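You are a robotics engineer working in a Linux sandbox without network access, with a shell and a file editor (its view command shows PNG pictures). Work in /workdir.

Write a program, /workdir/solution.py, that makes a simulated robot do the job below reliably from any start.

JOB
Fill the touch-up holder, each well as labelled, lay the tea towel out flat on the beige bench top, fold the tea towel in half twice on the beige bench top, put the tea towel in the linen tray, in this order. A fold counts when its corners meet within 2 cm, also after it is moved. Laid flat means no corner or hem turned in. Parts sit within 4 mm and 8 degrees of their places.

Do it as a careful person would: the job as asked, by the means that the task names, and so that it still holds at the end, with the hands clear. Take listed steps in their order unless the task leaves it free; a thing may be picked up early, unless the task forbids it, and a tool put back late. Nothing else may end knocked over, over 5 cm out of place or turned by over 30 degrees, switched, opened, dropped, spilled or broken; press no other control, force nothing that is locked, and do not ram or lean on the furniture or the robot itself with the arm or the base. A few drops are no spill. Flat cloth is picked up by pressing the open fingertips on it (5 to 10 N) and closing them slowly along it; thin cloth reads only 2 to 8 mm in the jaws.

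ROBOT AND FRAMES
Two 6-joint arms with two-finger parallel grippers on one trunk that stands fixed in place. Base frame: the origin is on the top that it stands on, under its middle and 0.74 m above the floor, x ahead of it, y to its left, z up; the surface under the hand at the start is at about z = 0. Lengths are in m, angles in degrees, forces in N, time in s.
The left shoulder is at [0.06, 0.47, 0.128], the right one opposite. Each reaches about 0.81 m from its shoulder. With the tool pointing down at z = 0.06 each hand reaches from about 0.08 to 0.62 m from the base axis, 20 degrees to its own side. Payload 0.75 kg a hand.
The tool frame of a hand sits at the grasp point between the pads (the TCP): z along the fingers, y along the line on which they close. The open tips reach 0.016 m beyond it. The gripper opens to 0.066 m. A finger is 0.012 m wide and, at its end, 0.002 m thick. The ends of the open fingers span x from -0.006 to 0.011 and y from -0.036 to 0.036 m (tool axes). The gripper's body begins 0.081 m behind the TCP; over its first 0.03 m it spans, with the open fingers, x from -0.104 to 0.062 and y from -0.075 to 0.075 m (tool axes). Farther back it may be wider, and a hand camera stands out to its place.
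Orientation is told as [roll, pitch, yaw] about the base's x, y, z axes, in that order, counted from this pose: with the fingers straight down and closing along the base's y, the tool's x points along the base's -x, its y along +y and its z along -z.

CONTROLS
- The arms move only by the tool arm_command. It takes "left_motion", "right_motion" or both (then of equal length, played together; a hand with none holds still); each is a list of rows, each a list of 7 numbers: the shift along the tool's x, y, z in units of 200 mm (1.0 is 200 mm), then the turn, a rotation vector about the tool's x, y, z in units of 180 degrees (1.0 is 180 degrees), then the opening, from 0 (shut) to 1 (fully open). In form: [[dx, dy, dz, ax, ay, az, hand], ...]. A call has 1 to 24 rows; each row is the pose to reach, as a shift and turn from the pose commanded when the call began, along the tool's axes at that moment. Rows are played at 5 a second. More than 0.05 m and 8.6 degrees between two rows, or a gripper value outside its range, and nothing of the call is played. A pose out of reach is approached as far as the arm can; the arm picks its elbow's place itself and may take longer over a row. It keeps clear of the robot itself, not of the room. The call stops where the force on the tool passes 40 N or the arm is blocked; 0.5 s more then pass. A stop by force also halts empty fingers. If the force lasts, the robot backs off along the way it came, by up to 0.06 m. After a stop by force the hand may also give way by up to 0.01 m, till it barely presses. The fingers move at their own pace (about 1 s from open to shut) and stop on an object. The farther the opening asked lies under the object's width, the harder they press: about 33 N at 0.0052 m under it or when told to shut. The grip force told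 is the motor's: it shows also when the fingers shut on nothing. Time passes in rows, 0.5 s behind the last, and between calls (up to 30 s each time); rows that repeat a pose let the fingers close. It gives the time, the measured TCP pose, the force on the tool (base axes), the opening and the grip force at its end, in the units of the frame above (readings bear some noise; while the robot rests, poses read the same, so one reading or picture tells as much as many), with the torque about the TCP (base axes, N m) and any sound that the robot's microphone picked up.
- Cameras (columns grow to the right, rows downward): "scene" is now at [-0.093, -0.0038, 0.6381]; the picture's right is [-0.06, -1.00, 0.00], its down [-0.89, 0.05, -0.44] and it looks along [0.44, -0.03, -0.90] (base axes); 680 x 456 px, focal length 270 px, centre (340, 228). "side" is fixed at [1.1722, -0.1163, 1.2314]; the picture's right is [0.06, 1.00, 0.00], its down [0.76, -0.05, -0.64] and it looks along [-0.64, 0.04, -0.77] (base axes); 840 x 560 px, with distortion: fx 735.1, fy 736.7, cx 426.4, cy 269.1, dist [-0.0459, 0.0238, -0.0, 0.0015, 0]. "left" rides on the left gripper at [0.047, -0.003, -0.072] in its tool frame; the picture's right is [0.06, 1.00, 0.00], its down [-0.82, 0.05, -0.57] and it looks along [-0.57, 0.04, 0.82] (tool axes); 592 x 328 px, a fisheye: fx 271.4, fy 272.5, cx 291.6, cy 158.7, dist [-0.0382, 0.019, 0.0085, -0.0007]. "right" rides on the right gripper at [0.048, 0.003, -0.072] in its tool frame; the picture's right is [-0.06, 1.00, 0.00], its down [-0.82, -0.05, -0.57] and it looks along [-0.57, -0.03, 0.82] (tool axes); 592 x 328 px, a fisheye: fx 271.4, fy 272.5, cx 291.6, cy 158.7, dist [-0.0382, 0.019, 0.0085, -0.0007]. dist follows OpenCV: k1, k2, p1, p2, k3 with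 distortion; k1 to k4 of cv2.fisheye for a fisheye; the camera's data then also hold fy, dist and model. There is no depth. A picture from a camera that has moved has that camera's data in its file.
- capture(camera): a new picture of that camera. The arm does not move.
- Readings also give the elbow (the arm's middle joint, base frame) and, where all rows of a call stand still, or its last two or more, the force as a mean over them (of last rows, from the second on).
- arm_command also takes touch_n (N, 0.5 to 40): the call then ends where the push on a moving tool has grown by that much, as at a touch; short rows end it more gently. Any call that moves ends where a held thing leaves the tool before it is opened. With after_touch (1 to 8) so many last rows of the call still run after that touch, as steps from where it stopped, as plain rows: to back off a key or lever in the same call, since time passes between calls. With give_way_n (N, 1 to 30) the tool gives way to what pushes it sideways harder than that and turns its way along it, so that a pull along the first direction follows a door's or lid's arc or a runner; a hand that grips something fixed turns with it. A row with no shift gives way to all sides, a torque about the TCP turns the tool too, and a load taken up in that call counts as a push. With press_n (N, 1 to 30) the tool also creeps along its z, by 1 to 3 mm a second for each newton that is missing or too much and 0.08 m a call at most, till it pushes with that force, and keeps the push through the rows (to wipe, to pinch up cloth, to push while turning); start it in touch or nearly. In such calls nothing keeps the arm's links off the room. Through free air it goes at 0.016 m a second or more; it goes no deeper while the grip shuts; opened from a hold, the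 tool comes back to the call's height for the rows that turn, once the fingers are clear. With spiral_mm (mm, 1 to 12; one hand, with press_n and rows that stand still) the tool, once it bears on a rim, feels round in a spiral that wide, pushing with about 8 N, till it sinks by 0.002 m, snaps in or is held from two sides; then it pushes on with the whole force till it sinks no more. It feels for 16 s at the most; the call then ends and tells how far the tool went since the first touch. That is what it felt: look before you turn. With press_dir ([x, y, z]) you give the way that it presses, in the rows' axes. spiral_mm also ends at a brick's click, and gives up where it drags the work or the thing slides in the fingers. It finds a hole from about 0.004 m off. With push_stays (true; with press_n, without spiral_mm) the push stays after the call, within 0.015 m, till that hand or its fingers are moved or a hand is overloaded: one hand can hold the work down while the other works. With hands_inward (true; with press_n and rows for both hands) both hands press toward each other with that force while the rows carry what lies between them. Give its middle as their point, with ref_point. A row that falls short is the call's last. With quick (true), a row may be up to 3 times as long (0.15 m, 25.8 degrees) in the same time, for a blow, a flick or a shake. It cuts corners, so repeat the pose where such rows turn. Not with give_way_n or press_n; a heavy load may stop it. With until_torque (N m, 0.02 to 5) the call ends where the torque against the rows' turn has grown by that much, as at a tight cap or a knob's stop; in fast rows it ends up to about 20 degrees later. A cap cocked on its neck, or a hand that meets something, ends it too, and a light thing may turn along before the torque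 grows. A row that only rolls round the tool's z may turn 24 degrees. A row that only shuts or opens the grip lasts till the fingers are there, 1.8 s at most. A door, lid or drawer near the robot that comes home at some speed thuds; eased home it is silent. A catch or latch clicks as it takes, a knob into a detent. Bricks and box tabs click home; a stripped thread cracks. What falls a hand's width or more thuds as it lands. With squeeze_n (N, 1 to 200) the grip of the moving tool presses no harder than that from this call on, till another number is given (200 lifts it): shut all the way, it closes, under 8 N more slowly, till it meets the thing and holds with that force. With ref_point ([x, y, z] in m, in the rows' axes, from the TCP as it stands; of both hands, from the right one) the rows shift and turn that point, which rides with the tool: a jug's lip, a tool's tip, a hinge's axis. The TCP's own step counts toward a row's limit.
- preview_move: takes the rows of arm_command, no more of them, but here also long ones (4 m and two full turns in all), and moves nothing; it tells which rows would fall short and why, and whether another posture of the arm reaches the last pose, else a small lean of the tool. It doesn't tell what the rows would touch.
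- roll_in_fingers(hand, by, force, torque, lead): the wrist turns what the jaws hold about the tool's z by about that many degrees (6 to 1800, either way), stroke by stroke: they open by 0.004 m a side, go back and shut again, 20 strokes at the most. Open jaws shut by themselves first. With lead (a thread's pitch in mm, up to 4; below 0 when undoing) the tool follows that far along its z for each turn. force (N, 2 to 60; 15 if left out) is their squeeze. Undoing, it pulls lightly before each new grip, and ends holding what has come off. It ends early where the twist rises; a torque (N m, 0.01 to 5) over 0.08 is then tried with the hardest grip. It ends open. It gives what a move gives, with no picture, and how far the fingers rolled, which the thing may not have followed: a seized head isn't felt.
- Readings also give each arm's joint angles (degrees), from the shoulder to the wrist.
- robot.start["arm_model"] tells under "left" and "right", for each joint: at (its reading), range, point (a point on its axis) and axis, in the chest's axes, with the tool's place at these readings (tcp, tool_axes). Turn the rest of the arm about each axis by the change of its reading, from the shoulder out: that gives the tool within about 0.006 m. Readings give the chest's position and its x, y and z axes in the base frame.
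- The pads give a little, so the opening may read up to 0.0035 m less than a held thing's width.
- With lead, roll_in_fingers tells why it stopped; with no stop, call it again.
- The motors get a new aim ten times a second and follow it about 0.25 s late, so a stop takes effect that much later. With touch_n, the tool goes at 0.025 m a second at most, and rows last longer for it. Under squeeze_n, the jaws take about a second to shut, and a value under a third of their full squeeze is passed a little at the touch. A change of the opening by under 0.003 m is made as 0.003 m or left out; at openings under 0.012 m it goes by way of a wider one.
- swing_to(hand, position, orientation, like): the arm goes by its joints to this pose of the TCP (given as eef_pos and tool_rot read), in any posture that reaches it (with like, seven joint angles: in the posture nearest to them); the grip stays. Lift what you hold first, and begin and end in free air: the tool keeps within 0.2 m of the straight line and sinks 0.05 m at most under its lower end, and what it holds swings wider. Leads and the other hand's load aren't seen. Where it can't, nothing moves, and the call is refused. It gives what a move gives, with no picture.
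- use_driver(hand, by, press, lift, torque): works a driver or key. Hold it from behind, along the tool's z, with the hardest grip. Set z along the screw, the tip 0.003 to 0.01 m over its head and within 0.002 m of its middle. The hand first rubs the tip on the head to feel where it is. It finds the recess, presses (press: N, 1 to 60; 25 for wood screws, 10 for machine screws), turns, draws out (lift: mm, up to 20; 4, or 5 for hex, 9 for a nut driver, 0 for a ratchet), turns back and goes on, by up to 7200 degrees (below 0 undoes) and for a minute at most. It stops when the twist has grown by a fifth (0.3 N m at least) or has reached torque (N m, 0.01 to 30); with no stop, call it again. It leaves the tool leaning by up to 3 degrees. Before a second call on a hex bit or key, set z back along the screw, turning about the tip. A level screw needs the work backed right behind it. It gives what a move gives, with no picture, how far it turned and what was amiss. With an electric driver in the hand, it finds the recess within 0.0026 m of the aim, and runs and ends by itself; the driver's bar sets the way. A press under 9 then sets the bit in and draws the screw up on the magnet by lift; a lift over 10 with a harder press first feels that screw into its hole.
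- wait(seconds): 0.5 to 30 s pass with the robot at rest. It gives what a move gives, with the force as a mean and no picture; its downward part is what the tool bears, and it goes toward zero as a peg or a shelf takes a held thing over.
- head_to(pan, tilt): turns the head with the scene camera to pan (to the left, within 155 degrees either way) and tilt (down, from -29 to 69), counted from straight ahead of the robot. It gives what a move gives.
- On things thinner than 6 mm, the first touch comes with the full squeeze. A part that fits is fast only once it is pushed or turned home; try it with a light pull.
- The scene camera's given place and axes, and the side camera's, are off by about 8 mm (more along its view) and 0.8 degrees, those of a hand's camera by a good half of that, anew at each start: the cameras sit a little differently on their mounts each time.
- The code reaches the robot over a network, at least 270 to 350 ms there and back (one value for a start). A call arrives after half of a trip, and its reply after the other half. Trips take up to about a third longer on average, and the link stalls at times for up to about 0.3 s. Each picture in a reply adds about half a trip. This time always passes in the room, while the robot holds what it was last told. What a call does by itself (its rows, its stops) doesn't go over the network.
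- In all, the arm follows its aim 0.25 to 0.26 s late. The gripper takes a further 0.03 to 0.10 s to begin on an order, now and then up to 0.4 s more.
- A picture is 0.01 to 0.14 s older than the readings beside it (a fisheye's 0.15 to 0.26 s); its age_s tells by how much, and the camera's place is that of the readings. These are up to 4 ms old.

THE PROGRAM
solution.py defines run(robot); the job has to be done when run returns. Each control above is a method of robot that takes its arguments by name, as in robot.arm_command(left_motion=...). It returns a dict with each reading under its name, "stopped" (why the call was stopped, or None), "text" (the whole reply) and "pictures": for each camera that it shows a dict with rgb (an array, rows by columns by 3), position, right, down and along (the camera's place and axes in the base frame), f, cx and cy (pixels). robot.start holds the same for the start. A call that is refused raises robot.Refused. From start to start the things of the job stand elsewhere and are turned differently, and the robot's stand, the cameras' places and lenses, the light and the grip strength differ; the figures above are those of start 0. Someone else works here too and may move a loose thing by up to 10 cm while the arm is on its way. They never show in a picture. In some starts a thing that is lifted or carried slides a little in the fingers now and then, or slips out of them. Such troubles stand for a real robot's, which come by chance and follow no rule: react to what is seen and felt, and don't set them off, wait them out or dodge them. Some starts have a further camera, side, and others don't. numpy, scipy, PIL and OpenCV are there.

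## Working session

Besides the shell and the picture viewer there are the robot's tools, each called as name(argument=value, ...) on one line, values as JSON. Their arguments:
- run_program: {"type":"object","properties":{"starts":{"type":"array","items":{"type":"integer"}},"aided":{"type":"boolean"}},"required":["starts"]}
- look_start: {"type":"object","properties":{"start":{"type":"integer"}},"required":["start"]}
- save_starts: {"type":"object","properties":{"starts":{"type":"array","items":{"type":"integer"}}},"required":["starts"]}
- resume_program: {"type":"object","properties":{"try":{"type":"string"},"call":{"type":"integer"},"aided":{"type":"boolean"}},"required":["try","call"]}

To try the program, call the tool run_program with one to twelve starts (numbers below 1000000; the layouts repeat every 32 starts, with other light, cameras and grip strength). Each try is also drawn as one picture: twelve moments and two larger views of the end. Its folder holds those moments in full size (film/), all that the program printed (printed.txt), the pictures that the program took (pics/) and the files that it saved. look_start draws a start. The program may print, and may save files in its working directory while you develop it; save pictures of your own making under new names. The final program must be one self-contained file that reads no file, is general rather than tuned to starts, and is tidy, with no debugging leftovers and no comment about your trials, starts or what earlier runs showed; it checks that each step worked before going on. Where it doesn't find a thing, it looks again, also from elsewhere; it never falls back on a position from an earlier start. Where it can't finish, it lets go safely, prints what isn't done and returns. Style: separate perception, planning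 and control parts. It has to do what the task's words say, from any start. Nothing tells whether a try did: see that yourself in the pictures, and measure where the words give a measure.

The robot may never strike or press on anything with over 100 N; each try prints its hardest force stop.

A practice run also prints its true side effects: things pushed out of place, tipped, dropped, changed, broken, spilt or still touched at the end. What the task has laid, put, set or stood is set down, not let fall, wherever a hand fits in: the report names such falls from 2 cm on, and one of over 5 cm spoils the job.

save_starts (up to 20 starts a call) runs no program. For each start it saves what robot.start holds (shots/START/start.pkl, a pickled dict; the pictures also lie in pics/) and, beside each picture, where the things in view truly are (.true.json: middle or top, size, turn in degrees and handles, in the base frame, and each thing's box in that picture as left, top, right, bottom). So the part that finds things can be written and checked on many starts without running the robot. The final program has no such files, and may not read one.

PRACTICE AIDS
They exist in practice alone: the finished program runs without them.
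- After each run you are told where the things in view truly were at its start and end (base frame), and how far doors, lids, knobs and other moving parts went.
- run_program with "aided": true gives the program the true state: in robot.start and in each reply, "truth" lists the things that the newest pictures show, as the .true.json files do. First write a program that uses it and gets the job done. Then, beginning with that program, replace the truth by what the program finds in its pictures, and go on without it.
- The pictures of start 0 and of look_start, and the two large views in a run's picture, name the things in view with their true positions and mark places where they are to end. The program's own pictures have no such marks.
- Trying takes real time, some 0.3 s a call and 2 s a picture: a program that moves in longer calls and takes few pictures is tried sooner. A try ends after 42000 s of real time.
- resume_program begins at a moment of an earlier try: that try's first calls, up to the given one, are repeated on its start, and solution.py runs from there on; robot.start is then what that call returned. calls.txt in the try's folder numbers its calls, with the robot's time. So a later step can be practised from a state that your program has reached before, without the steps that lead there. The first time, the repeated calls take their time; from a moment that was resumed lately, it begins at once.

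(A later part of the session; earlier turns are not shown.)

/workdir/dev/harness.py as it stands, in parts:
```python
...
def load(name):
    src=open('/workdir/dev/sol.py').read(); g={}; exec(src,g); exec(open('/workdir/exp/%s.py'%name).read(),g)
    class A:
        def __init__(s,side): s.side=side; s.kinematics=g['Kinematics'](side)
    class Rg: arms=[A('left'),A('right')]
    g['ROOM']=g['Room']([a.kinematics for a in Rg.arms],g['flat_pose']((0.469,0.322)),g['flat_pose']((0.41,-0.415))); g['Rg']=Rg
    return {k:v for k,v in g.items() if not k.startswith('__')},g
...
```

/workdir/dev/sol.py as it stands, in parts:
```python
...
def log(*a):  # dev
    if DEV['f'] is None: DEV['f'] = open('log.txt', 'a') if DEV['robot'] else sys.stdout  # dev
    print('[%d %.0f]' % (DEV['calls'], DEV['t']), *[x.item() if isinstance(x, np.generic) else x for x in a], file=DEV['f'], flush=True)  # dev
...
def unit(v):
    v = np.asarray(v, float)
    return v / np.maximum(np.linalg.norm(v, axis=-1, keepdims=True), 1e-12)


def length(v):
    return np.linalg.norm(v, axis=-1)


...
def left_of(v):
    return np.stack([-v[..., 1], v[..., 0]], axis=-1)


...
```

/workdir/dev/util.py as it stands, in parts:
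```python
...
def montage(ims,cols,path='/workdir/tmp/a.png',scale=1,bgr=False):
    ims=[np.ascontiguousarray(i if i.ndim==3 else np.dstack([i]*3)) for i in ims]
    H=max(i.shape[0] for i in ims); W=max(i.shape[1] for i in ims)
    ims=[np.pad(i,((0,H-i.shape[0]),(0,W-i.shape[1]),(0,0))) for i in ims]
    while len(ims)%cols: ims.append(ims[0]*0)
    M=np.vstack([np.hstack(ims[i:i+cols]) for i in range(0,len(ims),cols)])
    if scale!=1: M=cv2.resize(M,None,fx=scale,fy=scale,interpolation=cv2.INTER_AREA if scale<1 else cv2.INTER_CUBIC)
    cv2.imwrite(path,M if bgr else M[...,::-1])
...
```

```bash
cd /workdir/dev && cat > t91.py <<'E'
import sys,re
from util import *
for d in sorted(sum((glob.glob('/workdir/runs/'+a) for a in sys.argv[1:]),[])):
    on=False
    for l in open(d+'/log.txt'):
        m=re.match(r'\[(\d+) (\d+)\] +(.*)',l)
        if not m: continue
        c,t,s=m.groups()
        if s.startswith('VARIANT'): print('\n',s,end='')
        if s.startswith('strip TRUE'):
            C=np.array(eval(re.search(r'\[\[.*\]\]',s)[0])); on=True
            A,B=C[[0,3]],C[[1,2]]
            top,bot=(A,B) if A[:,2].sum()>B[:,2].sum() else (B,A)
            o=np.argsort(top[:,0]); top,bot=top[o],bot[o]
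            u=unit((top[1]-top[0])[:2].astype(float)); R=np.column_stack([u,left_of(u)])
            print('\n',d.split('/')[-1],c,'top-bot near',((top[0]-bot[0])[:2]@R).round(),'far',((top[1]-bot[1])[:2]@R).round(),'len %.0f'%length(top[1]-top[0]),end=' '); last={}
        elif on and s.startswith('size'): print(re.search(r'\[.*?\] shortfall \d+',s)[0],end=' ')
        elif on and s.startswith('CENTRE'): print(s[19:],end=' ')
        elif on and s.startswith('level'): last['lv'+s.split()[1]]=s.split(' at ')[0].split()[-1]
        elif on and s.startswith('ASTRIDE'): k=s.split()[1]; last[k]=last.get(k,[])+[s.split()[2]]; last['j'+k]=re.search(r'\[.*\]',s)[0]
        elif on and s.startswith('SHUT'): print('L',len(last.get('left',[])),last.get('left',[0])[-1],last.get('jleft'),last.get('lvleft'),'R',len(last.get('right',[])),last.get('right',[0])[-1],s,end=''); on=False
E
python3 t91.py '07[3-9]*' '08[012]*'
```

```text
 073_start10 599 top-bot near [-0.  3.] far [-1. -2.] len 419 [435. 153.] shortfall 11 L 0 0 None 0.45/0.20/9 R 0 0 SHUT [0.0025, 0.005]
 073_start3 412 top-bot near [-1.  2.] far [-6.  1.] len 432 [436. 147.] shortfall 4 L 0 0 None 0.19/0.13/9 R 0 0 SHUT [0.0044, 0.0034]
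 VARIANT ['gap=0.054']
 074_start3 6 top-bot near [-2.  3.] far [-5.  0.] len 432 L 0 0 None None R 0 0 SHUT 0.0031 [ 0.2751 -0.0912  0.0017]
 VARIANT ['gap=0.066,press=10']
 075_start3 6 top-bot near [-2.  3.] far [-5.  0.] len 432 L 0 0 None None R 0 0 SHUT 0.0031 [ 0.2751 -0.0892  0.0017]
 VARIANT ['gap=0.066,press=5']
 076_start3 6 top-bot near [-2.  3.] far [-5.  0.] len 432 L 0 0 None None R 0 0 SHUT 0.0041 [ 0.2749 -0.0906  0.0019]
 VARIANT ['gap=0.064,press=8,off=(-0.025,0.004)']
 077_start3 6 top-bot near [-2.  3.] far [-5.  0.] len 432 L 0 0 None None R 0 0 SHUT 0.0037 [ 0.2493 -0.0858  0.002 ]Traceback (most recent call last):
  File "/workdir/dev/t91.py", line 5, in <module>
    for l in open(d+'/log.txt'):
             ~~~~^^^^^^^^^^^^^^
FileNotFoundError: [Errno 2] No such file or directory: '/workdir/runs/079_start3/log.txt'
```

```bash
cd /workdir/dev && python3 t91.py '078*' '08[012]*'; ls ../runs/082_start37 | grep -E "shut|astride|pinched" | head -40
```

```text
 080_start3 25 top-bot near [-2.  2.] far [-6.  1.] len 429 [436. 149.] shortfall 6 d0429_astride.pkl
d0438_astride.pkl
d0498_astride.pkl
d0505_astride.pkl
d0512_astride.pkl
d0519_astride.pkl
d0526_astride.pkl
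d0533_astride.pkl
d0539_astride.pkl
d0546_astride.pkl
d0584_astride.pkl
d0589_astride.pkl
d0596_astride.pkl
d0604_astride.pkl
d0640_astride.pkl
d0648_astride.pkl
d0656_astride.pkl
d0663_astride.pkl
d0670_astride.pkl
d0681_astride.pkl
d0688_astride.pkl
d0724_astride.pkl
d0731_astride.pkl
d0737_astride.pkl
d0773_astride.pkl
d0779_astride.pkl
d0787_astride.pkl
d0791_shut.pkl
d0792_shut.pkl
v0429_astride_left.jpg
v0438_astride_right.jpg
v0440_pinched_side.jpg
v0498_astride_left.jpg
v0505_astride_left.jpg
v0512_astride_left.jpg
v0519_astride_left.jpg
v0526_astride_left.jpg
v0533_astride_left.jpg
v0539_astride_right.jpg
v0546_astride_right.jpgTraceback (most recent call last):
  File "/workdir/dev/t91.py", line 20, in <module>
    elif on and s.startswith('ASTRIDE'): k=s.split()[1]; last[k]=last.get(k,[])+[s.split()[2]]; last['j'+k]=re.search(r'\[.*\]',s)[0]
                                                                                                            ~~~~~~~~~~~~~~~~~~~~~~^^^
TypeError: 'NoneType' object is not subscriptable
```

```bash
cd /workdir/dev && python3 t91.py '082*'; echo; grep -hE "VARIANT|ASTRIDE|SHUT" ../runs/07[4-8]*/log.txt ../runs/08[01]*/log.txt | cut -c1-140
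```

```text
 082_start34 524 top-bot near [11. -1.] far [ 5. -1.] len 416 [439. 151.] shortfall 8 3.4 gap 0.046 L 5 3.2 [-10.3   0.5] 0.08/-0.46/7 R 2 -2.0 SHUT [0.0026, 0.0029]
 082_start34 601 top-bot near [11. -0.] far [-10.   5.] len 410 [434. 154.] shortfall 15 8.0 gap 0.046 L 1 2.0 [3.3 5.3] 0.25/0.01/9 R 2 -2.0 SHUT [0.0036, 0.0034]
 082_start37 488 top-bot near [-5.  4.] far [ 6. 18.] len 423 [450. 151.] shortfall 10 10.4 gap 0.054 L 6 4.2 [-9.8  3.1] 0.26/-0.24/7 R 2 -1.2 SHUT [0.0024, 0.003]
 082_start37 572 top-bot near [-2. -6.] far [ -3. -17.] len 421 [441. 149.] shortfall 8 7.8 gap 0.054 L 1 2.2 [0.6 5.7] 0.27/0.33/9 R 3 -2.5 SHUT [0.0022, 0.0064]
 082_start37 630 top-bot near [2. 6.] far [ 3. 16.] len 423 [442. 151.] shortfall 8 10.1 gap 0.054 L 5 0.0 [-11.4   0.8] 0.28/-0.32/7 R 2 0.0 SHUT [0.0026, 0.003]
 082_start37 714 top-bot near [2. 7.] far [ 2. 16.] len 422 [446. 148.] shortfall 8 7.1 gap 0.054 L 2 2.2 [-0.8  1.9] 0.36/-0.31/7 R 1 0.0 SHUT [0.0024, 0.0034]
 082_start37 763 top-bot near [2. 6.] far [ 2. 16.] len 406 [433. 154.] shortfall 12 12.0 gap 0.054 L 1 1.2 [1.9 4.7] 0.30/-0.37/8 R 2 0.2 SHUT [0.0051, 0.0035]
 082_start38 563 top-bot near [1. 4.] far [1. 2.] len 410 [433. 153.] shortfall 16 3.2 gap 0.046 L 1 1.0 [1.1 3. ] 0.06/-0.37/8 R 1 -2.0 SHUT [0.0057, 0.0034]
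 082_start40 586 top-bot near [2. 0.] far [4. 3.] len 417 [434. 148.] shortfall 14 3.2 gap 0.054 L 5 0.2 [-14.8  -1.4] -0.05/-0.43/9 R 2 -2.0 SHUT [0.0051, 0.0055]
 082_start43 663 top-bot near [-2.  3.] far [1. 3.] len 431 [440. 148.] shortfall 8 -4.4 gap 0.046 L 4 -0.5 [-10.2  -0.7] 0.39/0.23/8 R 2 1.5 SHUT [0.0066, 0.003]
 082_start52 520 top-bot near [-2.  4.] far [3. 2.] len 415 [439. 152.] shortfall 16 1.6 gap 0.046 L 5 3.0 [-9.7 -0.3] 0.49/-0.35/8 R 2 -2.0 SHUT [0.0087, 0.0038]
 082_start54 597 top-bot near [10.  2.] far [ 13. -20.] len 421 [447. 152.] shortfall 18 2.3 gap 0.046 L 2 0.8 [-4.8  1.8] 0.65/0.40/10 R 1 -0.8 SHUT [0.0019, 0.0028]
 082_start54 651 top-bot near [10.  2.] far [  4. -12.] len 399 [421. 156.] shortfall 15 5.1 gap 0.046 L 1 0.5 [6.1 6.6] 0.56/-0.03/10 R 1 -1.3 SHUT [0.0025, 0.0028]
 082_start54 693 top-bot near [13.  4.] far [  4. -11.] len 395 [421. 158.] shortfall 13 -3.2 gap 0.046 L 5 1.0 [-9.5 -1.1] 0.27/0.24/11 R 1 0.2 SHUT [0.0025, 0.0037]
 082_start54 768 top-bot near [13.  3.] far [-8.  4.] len 374 [408. 163.] shortfall 14 -3.8 gap 0.046 L 2 -0.5 [ 1.3 -0.2] 0.34/0.50/10 R 2 1.0 SHUT [0.0028, 0.0028]
[3 671] VARIANT ['gap=0.054']
[16 696] SHUT 0.0031 [ 0.2751 -0.0912  0.0017]
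[3 671] VARIANT ['gap=0.066,press=10']
[15 695] SHUT 0.0031 [ 0.2751 -0.0892  0.0017]
[3 671] VARIANT ['gap=0.066,press=5']
[17 697] SHUT 0.0041 [ 0.2749 -0.0906  0.0019]
[3 671] VARIANT ['gap=0.064,press=8,off=(-0.025,0.004)']
[14 692] SHUT 0.0037 [ 0.2493 -0.0858  0.002 ]
[43 746]   ASTRIDE left 5.5 wanted None by joints 1.3
[56 764]   ASTRIDE right -8.0 wanted -5.5 by joints -0.7
[66 778]   ASTRIDE right -7.5 wanted -5.5 by joints 0.0
[76 792]   ASTRIDE right -4.8 wanted -5.5 by joints 1.9
[78 801]   SHUT [0.0048, 0.0044]
[31 727]   ASTRIDE left 2.2 by joints [3.6 4.1]
[35 732]   ASTRIDE left 2.5 by joints [2.8 4.9]
[40 738]   ASTRIDE left 4.0 by joints [1.  0.3]
[44 744]   ASTRIDE left 6.8 by joints [0.2 3.6]
[49 751]   ASTRIDE left 2.2 by joints [-6.9 -1.4]
[52 754]   ASTRIDE left 2.5 by joints [-4.6  0.8]
[57 761]   ASTRIDE left 2.0 by joints [-8.  -1.2]
[60 764]   ASTRIDE left 2.7 by joints [-5.5  1.7]
[65 771]   ASTRIDE left 1.7 by joints [-10.4  -3.1]
[68 774]   ASTRIDE left 2.0 by joints [-9.8 -2. ]
[72 779]   ASTRIDE right -2.5 by joints [-1.4  2.1]
[77 786]   ASTRIDE right -1.5 by joints [0.2 2. ]
[80 789]   ASTRIDE right -2.8 by joints [-1.1  7. ]
[85 796]   ASTRIDE right 0.5 by joints [ 3.  -1.5]
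[88 799]   ASTRIDE right 1.2 by joints [ 3.7 -0.9]
[93 805]   ASTRIDE right -4.7 by joints [-2.3  2.5]
[97 810]   ASTRIDE right 0.7 by joints [4.4 0.2]
[100 814]   ASTRIDE right 1.5 by joints [5.3 0. ]
[105 820]   ASTRIDE right -4.5 by joints [-1.2  1.4]
[109 825]   ASTRIDE right 1.2 by joints [ 4.7 -2.6]
[112 829]   ASTRIDE right 1.2 by joints [ 5.  -1.5]
[114 837]   SHUT [0.0048, 0.0027]
```

```bash
cd /workdir && for s in 34 37 54 38 40; do echo == $s; awk '/inspect TRUE/{buf=""} {buf=buf"\n"$0} /strip TRUE/{print buf; exit}' runs/082_start$s/log.txt | grep -E "TRUE|CENTRE|ASTRIDE|SHUT|pull|line " | cut -c1-165; done
```

```text
== 34
[452 784] inspect TRUE [[499, -324, 1], [213, -293, 1], [245, 132, 9], [531, 100, 2]] 01 288 32 288 03 425 12 426 02 522 13 506 open 0.98 top 0.009
[455 788]   line left [ -1. -11.]
[456 788]   line right [1.  0.5]
[456 788]   CENTRE beside line 1.0 gap 0.05
[457 788]   line left [ -1. -11.]
[466 802]   ASTRIDE left 1.5 want 1.0 by joints [2.3 4.1]
[467 802]   line right [1. 0.]
[473 811]   ASTRIDE right -1.0 want -1.0 by joints [-0.1  0.2]
[474 818]   SHUT [0.0026, 0.0026]
[475 818] pinched TRUE [[480, -324, 1], [232, -297, 1], [268, 135, 7], [512, 105, 2]] 01 249 32 246 03 430 12 434 02 506 13 490 open 0.88 top 0.023
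[484 832]    pull [0.401 0.405 0.409 0.411] [0.8 2.4 4.8 9.1] 0.0026 0.0026
[485 832] fold_hang TRUE [[460, -311, 23], [455, -305, 19], [454, 128, 10], [462, 116, 14]] 01 9 32 15 03 427 12 433 02 439 13 421 open 0.08 top 0.165
[496 846] fold_down TRUE [[339, -305, 1], [341, -300, 1], [341, 132, 1], [342, 121, 5]] 01 5 32 12 03 426 12 432 02 437 13 421 open 0.48 top 0.023
[503 865] STEP folds 1 TRUE [[339, -308, 1], [342, -303, 1], [341, 128, 1], [341, 117, 5]] 01 6 32 12 03 425 12 431 02 436 13 420 open 0.52 top 0.009
[522 906] STEP folds 1 TRUE [[539, 24, 1], [534, 26, 1], [115, 76, 1], [126, 74, 5]] 01 5 32 12 03 416 12 422 02 427 13 411 open 0.51 top 0.009
[524 911] strip TRUE [[539, 24, 1], [534, 26, 1], [115, 76, 1], [126, 74, 5]] 01 5 32 12 03 416 12 422 02 427 13 411 open 0.51 top 0.009
== 37
[418 750] inspect TRUE [[392, -300, 1], [102, -308, 1], [84, 111, 7], [376, 129, 1]] 01 290 32 293 03 429 12 419 02 514 13 516 open 0.99 top 0.007
[421 755]   line left [-3.6 -6.1]
[422 755]   line right [ 6.1 -4.9]
[422 755]   CENTRE beside line 4.9 gap 0.05
[423 755]   line left [-2.8 -6.1]
[429 765]   ASTRIDE left 6.0 want 4.5 by joints [-0.1 -0.2]
[430 765]   line right [ 6.1 -4.9]
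[438 777]   ASTRIDE right -6.0 want -4.5 by joints [-2.1 -0.1]
[439 783]   SHUT [0.0026, 0.0026]
[440 783] pinched TRUE [[373, -304, 1], [125, -309, 1], [107, 117, 7], [357, 132, 1]] 01 248 32 251 03 436 12 426 02 498 13 498 open 0.88 top 0.021
[448 798]    pull [0.406 0.41  0.411] [1.6 4.2 8.7] 0.0026 0.0026
[449 798] fold_hang TRUE [[467, -317, 21], [466, -309, 23], [458, 114, 11], [463, 118, 9]] 01 8 32 7 03 435 12 423 02 431 13 427 open 0.08 top 0.164
[460 813] fold_down TRUE [[356, -307, 25], [338, -303, 22], [349, 115, 1], [354, 121, 1]] 01 19 32 8 03 429 12 419 02 423 13 425 open 0.48 top 0.025
[467 832] STEP folds 1 TRUE [[355, -310, 24], [340, -306, 21], [348, 111, 1], [353, 116, 1]] 01 16 32 7 03 427 12 418 02 422 13 423 open 0.51 top 0.024
[486 875] STEP folds 1 TRUE [[519, 30, 24], [512, 13, 22], [103, 61, 1], [98, 65, 1]] 01 18 32 6 03 423 12 412 02 418 13 418 open 0.51 top 0.025
[488 880] strip TRUE [[519, 30, 24], [512, 13, 22], [103, 61, 1], [98, 65, 1]] 01 18 32 6 03 423 12 412 02 418 13 418 open 0.51 top 0.025
== 54
[529 932] inspect TRUE [[507, -283, 5], [222, -279, 1], [221, 145, 5], [512, 148, 6]] 01 285 32 291 03 431 12 424 02 515 13 516 open 0.99 top 0.008
[532 936]   line left [-4.1 -7.1]
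[533 936]   line right [ 5. -1.]
[533 936]   CENTRE beside line 4.6 gap 0.05
[534 936]   line left [-3.9 -7.1]
[540 946]   ASTRIDE left 3.8 want 4.5 by joints [-1.3  0.3]
[541 946]   line right [ 5. -1.]
[547 954]   ASTRIDE right -5.5 want -4.5 by joints [-0.6  1.1]
[548 959]   SHUT [0.0025, 0.0025]
[549 959] pinched TRUE [[458, -292, 8], [245, -282, 1], [244, 148, 5], [494, 139, 7]] 01 213 32 250 03 433 12 430 02 489 13 489 open 0.83 top 0.023
[557 972]    pull [0.401 0.405 0.407] [3.  5.7 9.4] 0.0025 0.0025
[558 972] fold_hang TRUE [[455, -314, 57], [451, -299, 24], [441, 128, 12], [454, 116, 13]] 01 36 32 18 03 432 12 427 02 445 13 415 open 0.12 top 0.166
[569 985] fold_down TRUE [[316, -313, 6], [341, -295, 1], [334, 129, 1], [336, 120, 10]] 01 31 32 13 03 433 12 424 02 442 13 415 open 0.49 top 0.023
[576 1003] STEP folds 1 TRUE [[316, -318, 6], [340, -301, 1], [333, 123, 1], [335, 114, 9]] 01 30 32 12 03 432 12 424 02 441 13 415 open 0.51 top 0.016
[595 1043] STEP folds 1 TRUE [[540, -4, 7], [531, 18, 1], [116, 73, 1], [126, 73, 9]] 01 25 32 13 03 421 12 419 02 431 13 409 open 0.51 top 0.017
[597 1048] strip TRUE [[540, -4, 7], [531, 18, 1], [116, 73, 1], [126, 73, 9]] 01 25 32 13 03 421 12 419 02 431 13 409 open 0.51 top 0.017
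== 38
[491 842] inspect TRUE [[518, -363, 5], [230, -364, 2], [220, 58, 4], [508, 66, 3]] 01 288 32 288 03 429 12 422 02 516 13 512 open 1.0 top 0.009
[494 847]   line left [-2.7 -7.5]
[495 847]   line right [ 6.9 -6.4]
[495 847]   CENTRE beside line 4.8 gap 0.05
[496 847]   line left [-1.9 -7. ]
[503 858]   ASTRIDE left 4.3 want 4.5 by joints [0.2 1.3]
[504 858]   line right [ 7.1 -6.4]
[513 871]   ASTRIDE right -5.8 want -4.5 by joints [-1.9  0.2]
[514 882]   SHUT [0.0027, 0.0023]
[515 882] pinched TRUE [[499, -366, 6], [251, -367, 2], [244, 61, 3], [490, 66, 3]] 01 248 32 246 03 432 12 428 02 497 13 495 open 0.88 top 0.02
[523 895]    pull [0.405 0.408 0.411] [2.8 5.6 9.7] 0.0027 0.0023
[524 895] fold_hang TRUE [[485, -362, 23], [477, -354, 23], [472, 68, 8], [486, 67, 8]] 01 11 32 14 03 429 12 422 02 430 13 421 open 0.08 top 0.166
[535 909] fold_down TRUE [[364, -354, 7], [361, -353, 1], [362, 75, 1], [368, 74, 4]] 01 7 32 7 03 428 12 428 02 429 13 427 open 0.48 top 0.026
[542 927] STEP folds 1 TRUE [[364, -356, 7], [361, -355, 1], [361, 73, 1], [366, 72, 5]] 01 7 32 6 03 428 12 428 02 429 13 427 open 0.52 top 0.009
[561 967] STEP folds 1 TRUE [[525, -21, 7], [524, -23, 1], [117, 33, 1], [119, 37, 5]] 01 6 32 6 03 410 12 411 02 412 13 409 open 0.51 top 0.013
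[563 972] strip TRUE [[525, -21, 7], [524, -23, 1], [117, 33, 1], [119, 37, 5]] 01 6 32 6 03 410 12 411 02 412 13 409 open 0.51 top 0.013
== 40
[518 936] inspect TRUE [[99, -344, 1], [385, -357, 1], [394, 70, 1], [110, 72, 2]] 01 286 32 284 03 416 12 427 02 508 13 510 open 0.98 top 0.012
[521 941]   line left [ 0.7 -9. ]
[522 941]   line right [-1.9 -5.5]
[522 941]   CENTRE beside line -1.3 gap 0.05
[523 941]   line left [ 0.7 -8.5]
[529 951]   ASTRIDE left -1.3 want -1.3 by joints [2.5 4.8]
[530 951]   line right [-2.5 -5.5]
[536 960]   ASTRIDE right 0.5 want 1.3 by joints [-0.3 -0.6]
[537 971]   SHUT [0.0031, 0.0029]
[538 971] pinched TRUE [[121, -353, 1], [366, -361, 1], [376, 72, 1], [133, 75, 3]] 01 245 32 243 03 428 12 433 02 496 13 494 open 0.88 top 0.024
[546 986]    pull [0.4   0.405 0.409] [3.  4.  7.1] 0.0029 0.0029
[547 986] fold_hang TRUE [[476, -359, 21], [478, -361, 22], [483, 67, 4], [481, 65, 5]] 01 3 32 3 03 424 12 428 02 426 13 426 open 0.07 top 0.167
[558 1001] fold_down TRUE [[365, -353, 1], [369, -355, 2], [369, 74, 2], [367, 76, 1]] 01 5 32 3 03 429 12 429 02 427 13 431 open 0.51 top 0.023
[565 1019] STEP folds 1 TRUE [[365, -353, 1], [369, -356, 2], [368, 72, 2], [366, 75, 1]] 01 5 32 4 03 428 12 428 02 425 13 431 open 0.52 top 0.008
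[584 1060] STEP folds 1 TRUE [[529, -29, 1], [533, -27, 2], [120, 32, 3], [118, 32, 1]] 01 5 32 3 03 416 12 417 02 414 13 419 open 0.51 top 0.008
[586 1066] strip TRUE [[529, -29, 1], [533, -27, 2], [120, 32, 3], [118, 32, 1]] 01 5 32 3 03 416 12 417 02 414 13 419 open 0.51 top 0.008
```

```bash
cd /workdir && grep -E "  tray|lane" runs/082_start37/log.txt | sed -n '1,14p' | cut -c1-140; cd dev; python3 - <<'E'
from util import *
ims=[]
for s,c in ((34,524),(37,488),(38,563),(40,586),(43,663),(52,520),(54,597)):
    f=glob.glob('/workdir/runs/082_start%d/v%04d_strip*'%(s,c))[0]
    im=cv2.imread(f)[...,::-1]; h=im.shape[1]//2; im=im[:,h-130:h+130].copy(); im=cv2.resize(im,None,fx=0.76,fy=0.76,interpolation=cv2.INTER_AREA); cv2.putText(im,str(s),(3,14),0,0.5,(255,255,0),1); ims.append(im)
montage(ims,7,'/workdir/tmp/b.png')
ims=[]
for s,c in ((34,503),(37,467),(38,542),(54,576)):
    f=glob.glob('/workdir/runs/082_start%d/v%04d_survey*'%(s,c))[0]
    im=cv2.imread(f)[40:300,130:476,::-1].copy(); cv2.putText(im,str(s),(3,14),0,0.5,(255,255,0),1); ims.append(im)
montage(ims,4,'/workdir/tmp/c.png')
montage([cv2.imread('/workdir/tmp/b.png'),cv2.imread('/workdir/tmp/c.png')],1,bgr=True)
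E
```

```text
[258 425]   tray [ 0.388 -0.48   0.   ] 0.0 0.58
[258 425]   head size [255. 204.] shortfall 66 area 0.035 [ 0.4415 -0.0711] lane -0.098
[318 537]   tray [ 0.388 -0.48   0.   ] 0.0 0.57
[318 537]   head size [484. 251.] shortfall 104 area 0.073 [ 0.272  -0.0793] lane -0.098
[363 626]   tray [ 0.388 -0.48   0.   ] 0.0 0.55
[363 626]   head size [453. 275.] shortfall 12 area 0.120 [ 0.3935 -0.1212] lane -0.098
[414 741]   tray [ 0.386 -0.48   0.   ] 0.0 0.56
[414 741]   head size [452. 305.] shortfall 14 area 0.135 [ 0.2277 -0.1012] lane -0.098
[467 832]   tray [ 0.388 -0.482  0.   ] 0.0 0.57
[467 832]   head size [456. 166.] shortfall 13 area 0.071 [ 0.2787 -0.1111] lane -0.099
[486 875]   tray [ 0.388 -0.48   0.   ] 0.0 0.58
[486 875]   head size [465. 157.] shortfall 13 area 0.070 [ 0.3028 -0.0338] lane -0.098
[557 988]   tray [ 0.388 -0.48   0.   ] 0.0 0.58
[557 988]   head size [446. 163.] shortfall 12 area 0.068 [ 0.2835 -0.0231] lane -0.098
```

View /workdir/tmp/a.png

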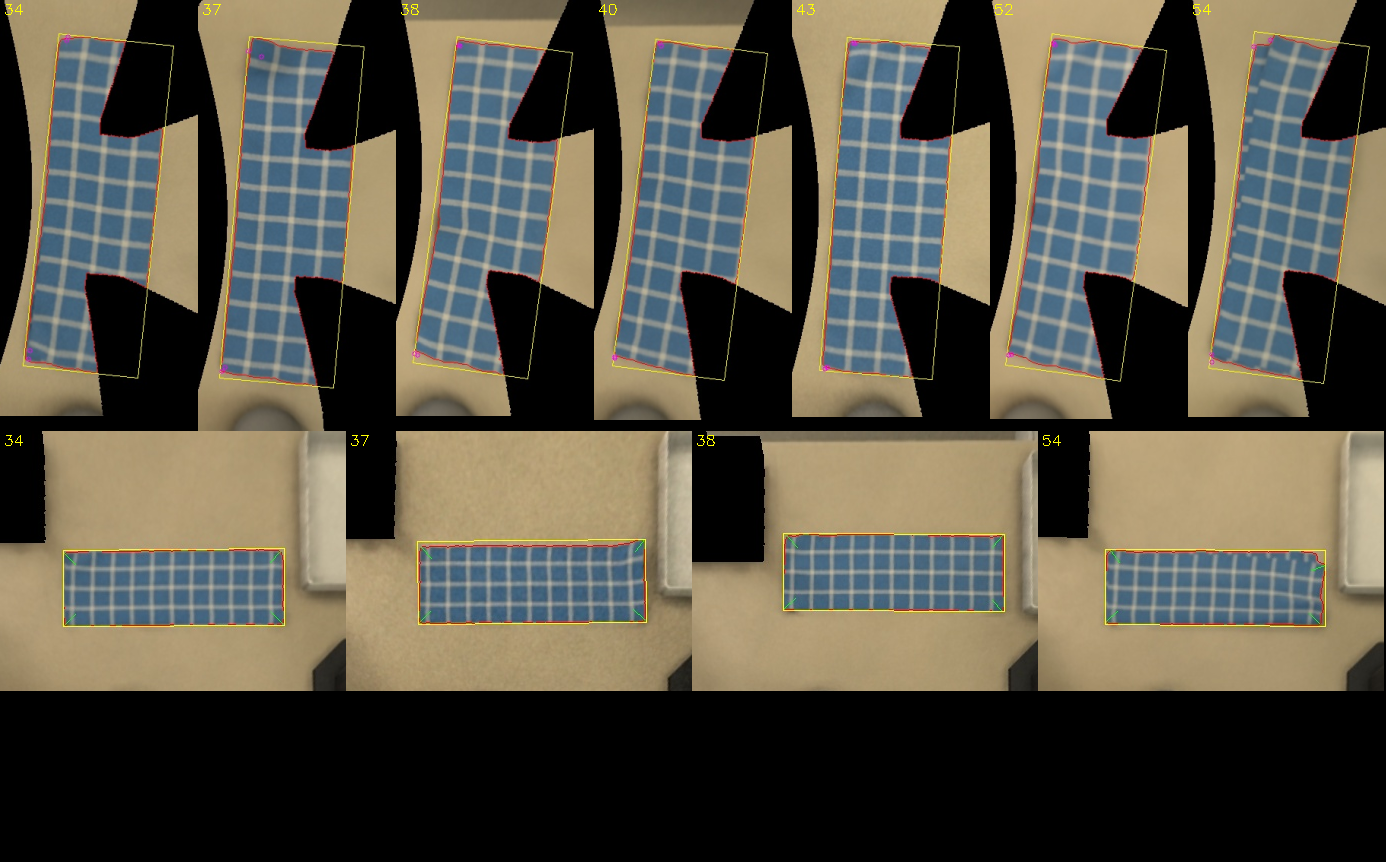

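```bash
cd /workdir && for d in runs/05* runs/06* runs/07[0-3]* runs/082*; do [ -f $d/log.txt ] || continue; grep -E "pinched TRUE.*open 0\.[789]|fold_down TRUE.*open 0\.[45]" $d/log.txt | sed -E 's/^\[([0-9]+) [0-9]+\] ([a-z_]+) TRUE \[\[.*\]\] (01 [0-9]+ 32 [0-9]+).*(02 [0-9]+ 13 [0-9]+).*/\1 \2 \3 \4/' | tr '\n' '|' | awk -v d=$d 'length($0)>0{print d, $0}'; done
```

```text
runs/058_start0 42 fold_down 01 6 32 3 02 430 13 427|
runs/070_start0 39 pinched 01 248 32 253 02 507 13 497|59 fold_down 01 6 32 3 02 434 13 427|
runs/073_start10 551 pinched 01 246 32 250 02 500 13 500|571 fold_down 01 2 32 6 02 432 13 434|
runs/073_start3 363 pinched 01 252 32 252 02 502 13 508|384 fold_down 01 5 32 4 02 430 13 438|
runs/082_start34 475 pinched 01 249 32 246 02 506 13 490|496 fold_down 01 5 32 12 02 437 13 421|
runs/082_start37 440 pinched 01 248 32 251 02 498 13 498|460 fold_down 01 19 32 8 02 423 13 425|
runs/082_start38 515 pinched 01 248 32 246 02 497 13 495|535 fold_down 01 7 32 7 02 429 13 427|
runs/082_start40 538 pinched 01 245 32 243 02 496 13 494|558 fold_down 01 5 32 3 02 427 13 431|
runs/082_start43 615 pinched 01 243 32 248 02 500 13 492|635 fold_down 01 5 32 5 02 431 13 429|
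runs/082_start52 472 pinched 01 245 32 248 02 500 13 495|492 fold_down 01 6 32 5 02 429 13 429|
runs/082_start54 549 pinched 01 213 32 250 02 489 13 489|569 fold_down 01 31 32 13 02 442 13 415|
```

```bash
cd /workdir/dev && cat mh.py; ls ../runs/082_start54 | grep -E "v05[2-7]" | tr '\n' ' '; ls ../runs/082_start37 | grep -E "v04[1-6]" | tr '\n' ' '
```

```text
import sys,glob,cv2,numpy as np
sys.path.insert(0,'/workdir/dev')
from util import montage
# usage: mh.py run,run cols cellwidth y0,y1,x0,x1 filters
W=int(sys.argv[3]); ims=[]; y0,y1,x0,x1=map(int,sys.argv[4].split(',')); fl=sys.argv[5:]
for run in sys.argv[1].split(','):
  for d in sorted(glob.glob('/workdir/runs/'+run+'*')):
    for f in sorted(glob.glob(d+'/v*.jpg')):
        n=f.split('/')[-1]
        if fl and not any(n[6:].startswith(k) for k in fl): continue
        im=cv2.imread(f)
        if 'side' in n: im=np.clip(im[y0:y1,x0:x1]*1.2,0,255).astype(np.uint8)
        s=W/im.shape[1]; im=cv2.resize(im,None,fx=s,fy=s,interpolation=cv2.INTER_AREA if s<1 else cv2.INTER_CUBIC)
        cv2.putText(im,d.split('start')[-1]+' '+n[1:-4],(3,14),0,0.4,(0,255,255),1); ims.append(im)
print(len(ims)); montage(ims,int(sys.argv[2]),bgr=True)
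v0527_corner1-1.jpg v0527_corner11.jpg v0529_corner-1-1.jpg v0529_corner-11.jpg v0532_line_left.jpg v0533_line_right.jpg v0534_line_left.jpg v0540_astride_left.jpg v0541_line_right.jpg v0547_astride_right.jpg v0549_pinched_side.jpg v0558_fold_hang_side.jpg v0569_fold_down_side.jpg v0576_survey.jpg v0414_survey.jpg v0416_corner1-1.jpg v0416_corner11.jpg v0418_corner-1-1.jpg v0418_corner-11.jpg v0421_line_left.jpg v0422_line_right.jpg v0423_line_left.jpg v0429_astride_left.jpg v0430_line_right.jpg v0438_astride_right.jpg v0440_pinched_side.jpg v0449_fold_hang_side.jpg v0460_fold_down_side.jpg v0467_survey.jpg 
```

```bash
cd /workdir/dev && python3 - <<'E'
from util import *
ims=[]
for s,ns in ((54,['0529_corner-1-1','0547_astride_right','0549_pinched_side','0558_fold_hang_side']),(37,['0418_corner-1-1','0440_pinched_side','0449_fold_hang_side','0460_fold_down_side'])):
  for n in ns:
    im=cv2.imread('/workdir/runs/082_start%d/v%s.jpg'%(s,n))
    if 'side' in n: im=im[140:400,110:370]
    im=cv2.resize(im,(346,346),interpolation=cv2.INTER_CUBIC); cv2.putText(im,'%d %s'%(s,n),(3,14),0,0.5,(0,255,255),1); ims.append(im)
montage(ims,4,bgr=True)
E
sed -n '545,550p' ../runs/082_start54/calls.txt; grep -E "^\[54[0-9] " ../runs/082_start54/log.txt | cut -c1-200
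```

```text
545 952.8 s arm_command
546 954.2 s arm_command
547 954.5 s capture
548 958.7 s arm_command
549 959.0 s capture
550 960.5 s arm_command
[540 946]   ASTRIDE left 3.8 want 4.5 by joints [-1.3  0.3]
[541 946]   line right [ 5. -1.]
[543 950]    stopped: stopped in row 1 (right hand): the force on the tool changed by as much as was asked; the commanded pose now lies on the row's line, as far along as the tool got
[546 954]    level right -0.49/-1.08/15 0.21/0.40/2 -0.09/-0.04/9 at [ 0.3692 -0.2661  0.0021]
[547 954]   ASTRIDE right -5.5 want -4.5 by joints [-0.6  1.1]
[548 959]   SHUT [0.0025, 0.0025]
[549 959] pinched TRUE [[458, -292, 8], [245, -282, 1], [244, 148, 5], [494, 139, 7]] 01 213 32 250 03 433 12 430 02 489 13 489 open 0.83 top 0.023
```

View /workdir/tmp/a.png

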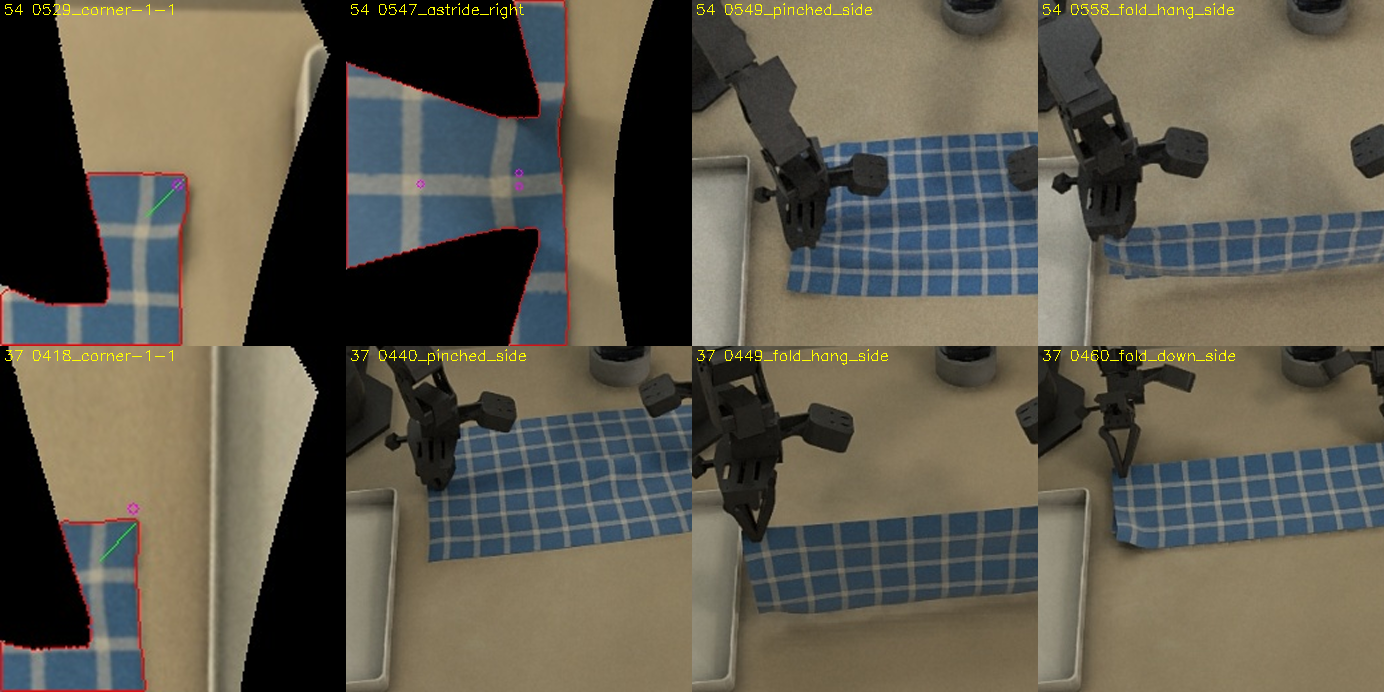

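```bash
cd /workdir && grep -n "bench" src/2[012]*.py src/50*.py src/51*.py src/30*.py | grep -v "colour\|COLOUR\|bare_bench" | cut -c1-170; grep -n "def find_bench" -A28 src/2*.py | cut -d- -f3- | cut -c1-150; grep -h "fold plan" runs/082*/log.txt | cut -c1-170 | head -20; ls shots | tr '\n' ' '; cd dev; python3 - <<'E'
from util import *
for d in sorted(glob.glob('/workdir/runs/082*')):
    c=pickle.load(open(glob.glob(d+'/d*_cal.pkl')[0],'rb')); print(d[-2:],np.round(c['bench'],3),end='; ')
ims=[]
for f in sorted(glob.glob('/workdir/shots/*/pics/000_side.png'))[:40:4]:
    ims.append(cv2.resize(cv2.imread(f),None,fx=0.41,fy=0.41,interpolation=cv2.INTER_AREA))
montage(ims[:8],4,bgr=True)
E
```

```text
src/20_see_base.py:67:    on_bench = (spot[..., 0] > -0.03) & (spot[..., 0] < 0.55) & (np.abs(spot[..., 1] + 0.05) < 0.55)
src/20_see_base.py:69:    good = on_bench & beige & (view.blocked[rows, cols] == 0)
src/20_see_base.py:76:def balance(view, bench):
src/20_see_base.py:131:def find_bench(view):
src/20_see_base.py:132:    """The bench top's far edge (x) and its left edge (y), from the head camera."""
src/21_see_holder.py:118:    """The holder's pose on the bench, given the view's camera in the holder's frame."""
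src/22_see_containers.py:116:    """The best place for the container within reach along the bench, and its score."""
src/50_setup.py:79:    """Calibrates on the holder, anew if that is moved meanwhile; returns its pose and the bench's edges."""
src/50_setup.py:89:            return holder, find_bench(view)
src/51_fill.py:10:    def __init__(self, arms, holder, bench):
src/51_fill.py:11:        self.arms, self.holder, self.bench = arms, holder, bench
src/51_fill.py:35:    def on_bench(self, points):
src/51_fill.py:38:        return ~self.on_holder(xy) & off_robot & ((xy < self.bench) & (xy > [-0.09, -0.26])).all(axis=-1)
src/51_fill.py:51:            candidates += container_candidates(view, kind, within(self.on_bench), 0.0, kind in self.astray)
src/51_fill.py:98:    def __init__(self, rig, holder, bench):
src/51_fill.py:100:        self.stock = Stock([arm.kinematics for arm in rig.arms], holder, bench)
src/51_fill.py:149:        """Surveys the bench with the head camera, and with the hand's camera while containers are missing."""
src/51_fill.py:152:        dump('survey', dict(view=view_state(view), holder=tuple(self.stock.holder), bench=self.stock.bench, truth=DEV.get('truth')))  # dev
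src/51_fill.py:254:        """Leaves the held container on a free part of the bench."""
src/30_plan.py:147:    """A place on the bench, handy for the arm, with room round it."""
src/30_plan.py:175:    """How to leave a held container on the bench: standing, or else lying crosswise to the arm."""
src/20_see_base.py:131:def find_bench(view):
    """The bench top's far edge (x) and its left edge (y), from the head camera."""
    def edge(low, high, axis):
        chart = Chart(low, high, 0.004)
        steps = []
        for slant in np.radians(np.arange(-3, 3.1, 0.5)):
            middle = chart.places.mean(axis=(0, 1))
            uv = view.project(at(middle + (chart.places - middle) @ about_z(slant)[:2, :2], 0.0))
            colours, seen = np.moveaxis(view.sample(view.colour, uv), axis, 0), np.moveaxis(view.sees(uv), axis, 0)
            beige = likeness(colours[:-4], BENCH_COLOUR, 0.03, 0.55, 1.6) * seen[:-4] * seen[4:]
            step = np.minimum(length(colours[4:] - colours[:-4]), 18.0)
            steps.append((step * beige).mean(axis=1))
        steps = ndimage.uniform_filter1d(np.max(steps, axis=0), 3)
        peaks = (steps == ndimage.maximum_filter1d(steps, 9)) & (steps > 0.75 * steps.max())
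        return low[axis] + chart.cell * (peaks.argmax() + 2)

    far = edge((0.40, -0.55), (0.80, 0.55), 0)
    return np.array([far, edge((far - 0.35, 0.48), (far - 0.02, 0.85), 1)])


def find_edges(view, image, uv, normals, reach):
    """Along each normal, the place within reach (pixels) where the image rises most, and that rise."""
    steps = np.linspace(-1, 1, 33) * (np.broadcast_to(reach, len(uv))[:, None] + 1.5)
    lines = uv[:, None] + steps[..., None] * normals[:, None]
    across = left_of(normals)[:, None]

    def strip(shift):
        return sum(view.sample(image, lines + shift * normals[:, None] + k * across) for k in (-1, 0, 1)) / 3

[452 784]    fold plan (14, 45) [ 0.215 -0.08 ] [array([  0., -94.]), array([ 0., 86.])] room [0.024, 0.024] margin [0.55, 0.45]
[524 911]    fold plan (30, 30) [ 0.178 -0.01 ] [array([ 25., -96.]), array([30., 84.])] room [0.023, 0.03] margin [0.2, 0.05]
[601 1038]    fold plan (30, 30) [ 0.178 -0.01 ] [array([ 30., -93.]), array([25., 87.])] room [0.03, 0.037] margin [0.08, 0.18]
[418 750]    fold plan (14, 45) [ 0.2238 -0.0975] [array([  0., -88.]), array([ 0., 92.])] room [0.024, 0.011] margin [0.48, 0.39]
[488 880]    fold plan (30, 30) [ 0.178 -0.01 ] [array([ 25., -95.]), array([30., 85.])] room [0.023, 0.03] margin [0.2, 0.05]
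[572 1025]    fold plan (30, 30) [ 0.178 -0.01 ] [array([ 25., -90.]), array([30., 90.])] room [0.022, 0.03] margin [0.2, 0.06]
[630 1132]    fold plan (30, 30) [ 0.178 -0.01 ] [array([ 25., -90.]), array([30., 90.])] room [0.023, 0.03] margin [0.2, 0.05]
[714 1276]    fold plan (30, 30) [ 0.178 -0.01 ] [array([ 25., -90.]), array([30., 90.])] room [0.022, 0.03] margin [0.2, 0.06]
[763 1372]    fold plan (30, 30) [ 0.178 -0.01 ] [array([ 25., -89.]), array([30., 91.])] room [0.024, 0.03] margin [0.2, 0.05]
[491 842]    fold plan (14, 45) [ 0.2442 -0.1383] [array([  5., -89.]), array([15., 91.])] room [0.022, 0.014] margin [0.15, 0.45]
[563 972]    fold plan (30, 30) [ 0.178 -0.01 ] [array([ 25., -98.]), array([30., 82.])] room [0.024, 0.03] margin [0.2, 0.05]
[518 936]    fold plan (14, 45) [ 0.2447 -0.1394] [array([  5., -91.]), array([15., 89.])] room [0.021, 0.014] margin [0.12, 0.45]
[586 1066]    fold plan (30, 30) [ 0.178 -0.01 ] [array([ 25., -98.]), array([30., 82.])] room [0.022, 0.03] margin [0.2, 0.06]
[596 1051]    fold plan (14, 45) [ 0.2161 -0.0822] [array([  0., -90.]), array([ 0., 90.])] room [0.024, 0.023] margin [0.61, 0.44]
[663 1184]    fold plan (30, 30) [ 0.178 -0.01 ] [array([ 25., -95.]), array([30., 85.])] room [0.022, 0.03] margin [0.2, 0.06]
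[448 753]    fold plan (14, 45) [ 0.2456 -0.1411] [array([  5., -91.]), array([15., 89.])] room [0.016, 0.012] margin [0.11, 0.44]
[520 874]    fold plan (30, 30) [ 0.178 -0.01 ] [array([ 25., -98.]), array([30., 82.])] room [0.024, 0.03] margin [0.2, 0.05]
[529 932]    fold plan (14, 45) [ 0.2174 -0.0849] [array([  5., -90.]), array([ 0., 90.])] room [0.011, 0.02] margin [0.47, 0.43]
[597 1048]    fold plan (30, 30) [ 0.178 -0.01 ] [array([ 25., -98.]), array([30., 82.])] room [0.024, 0.03] margin [0.2, 0.05]
[651 1151]    fold plan (30, 30) [ 0.178 -0.01 ] [array([ 20., -97.]), array([30., 83.])] room [0.019, 0.03] margin [0.31, 0.05]
0 1 10 11 12 13 14 15 16 17 18 19 2 20 21 22 23 24 25 26 27 28 29 3 30 31 4 5 6 7 8 9 32 [0.608 0.684]; 33 [0.612 0.632]; 34 [0.612 0.644]; 36 [0.556 0.68 ]; 37 [0.612 0.632]; 38 [0.564 0.584]; 39 [0.608 0.632]; 40 [0.564 0.584]; 41 [0.62  0.636]; 43 [0.616 0.636]; 52 [0.616 0.584]; 54 [0.616 0.632]; 
```

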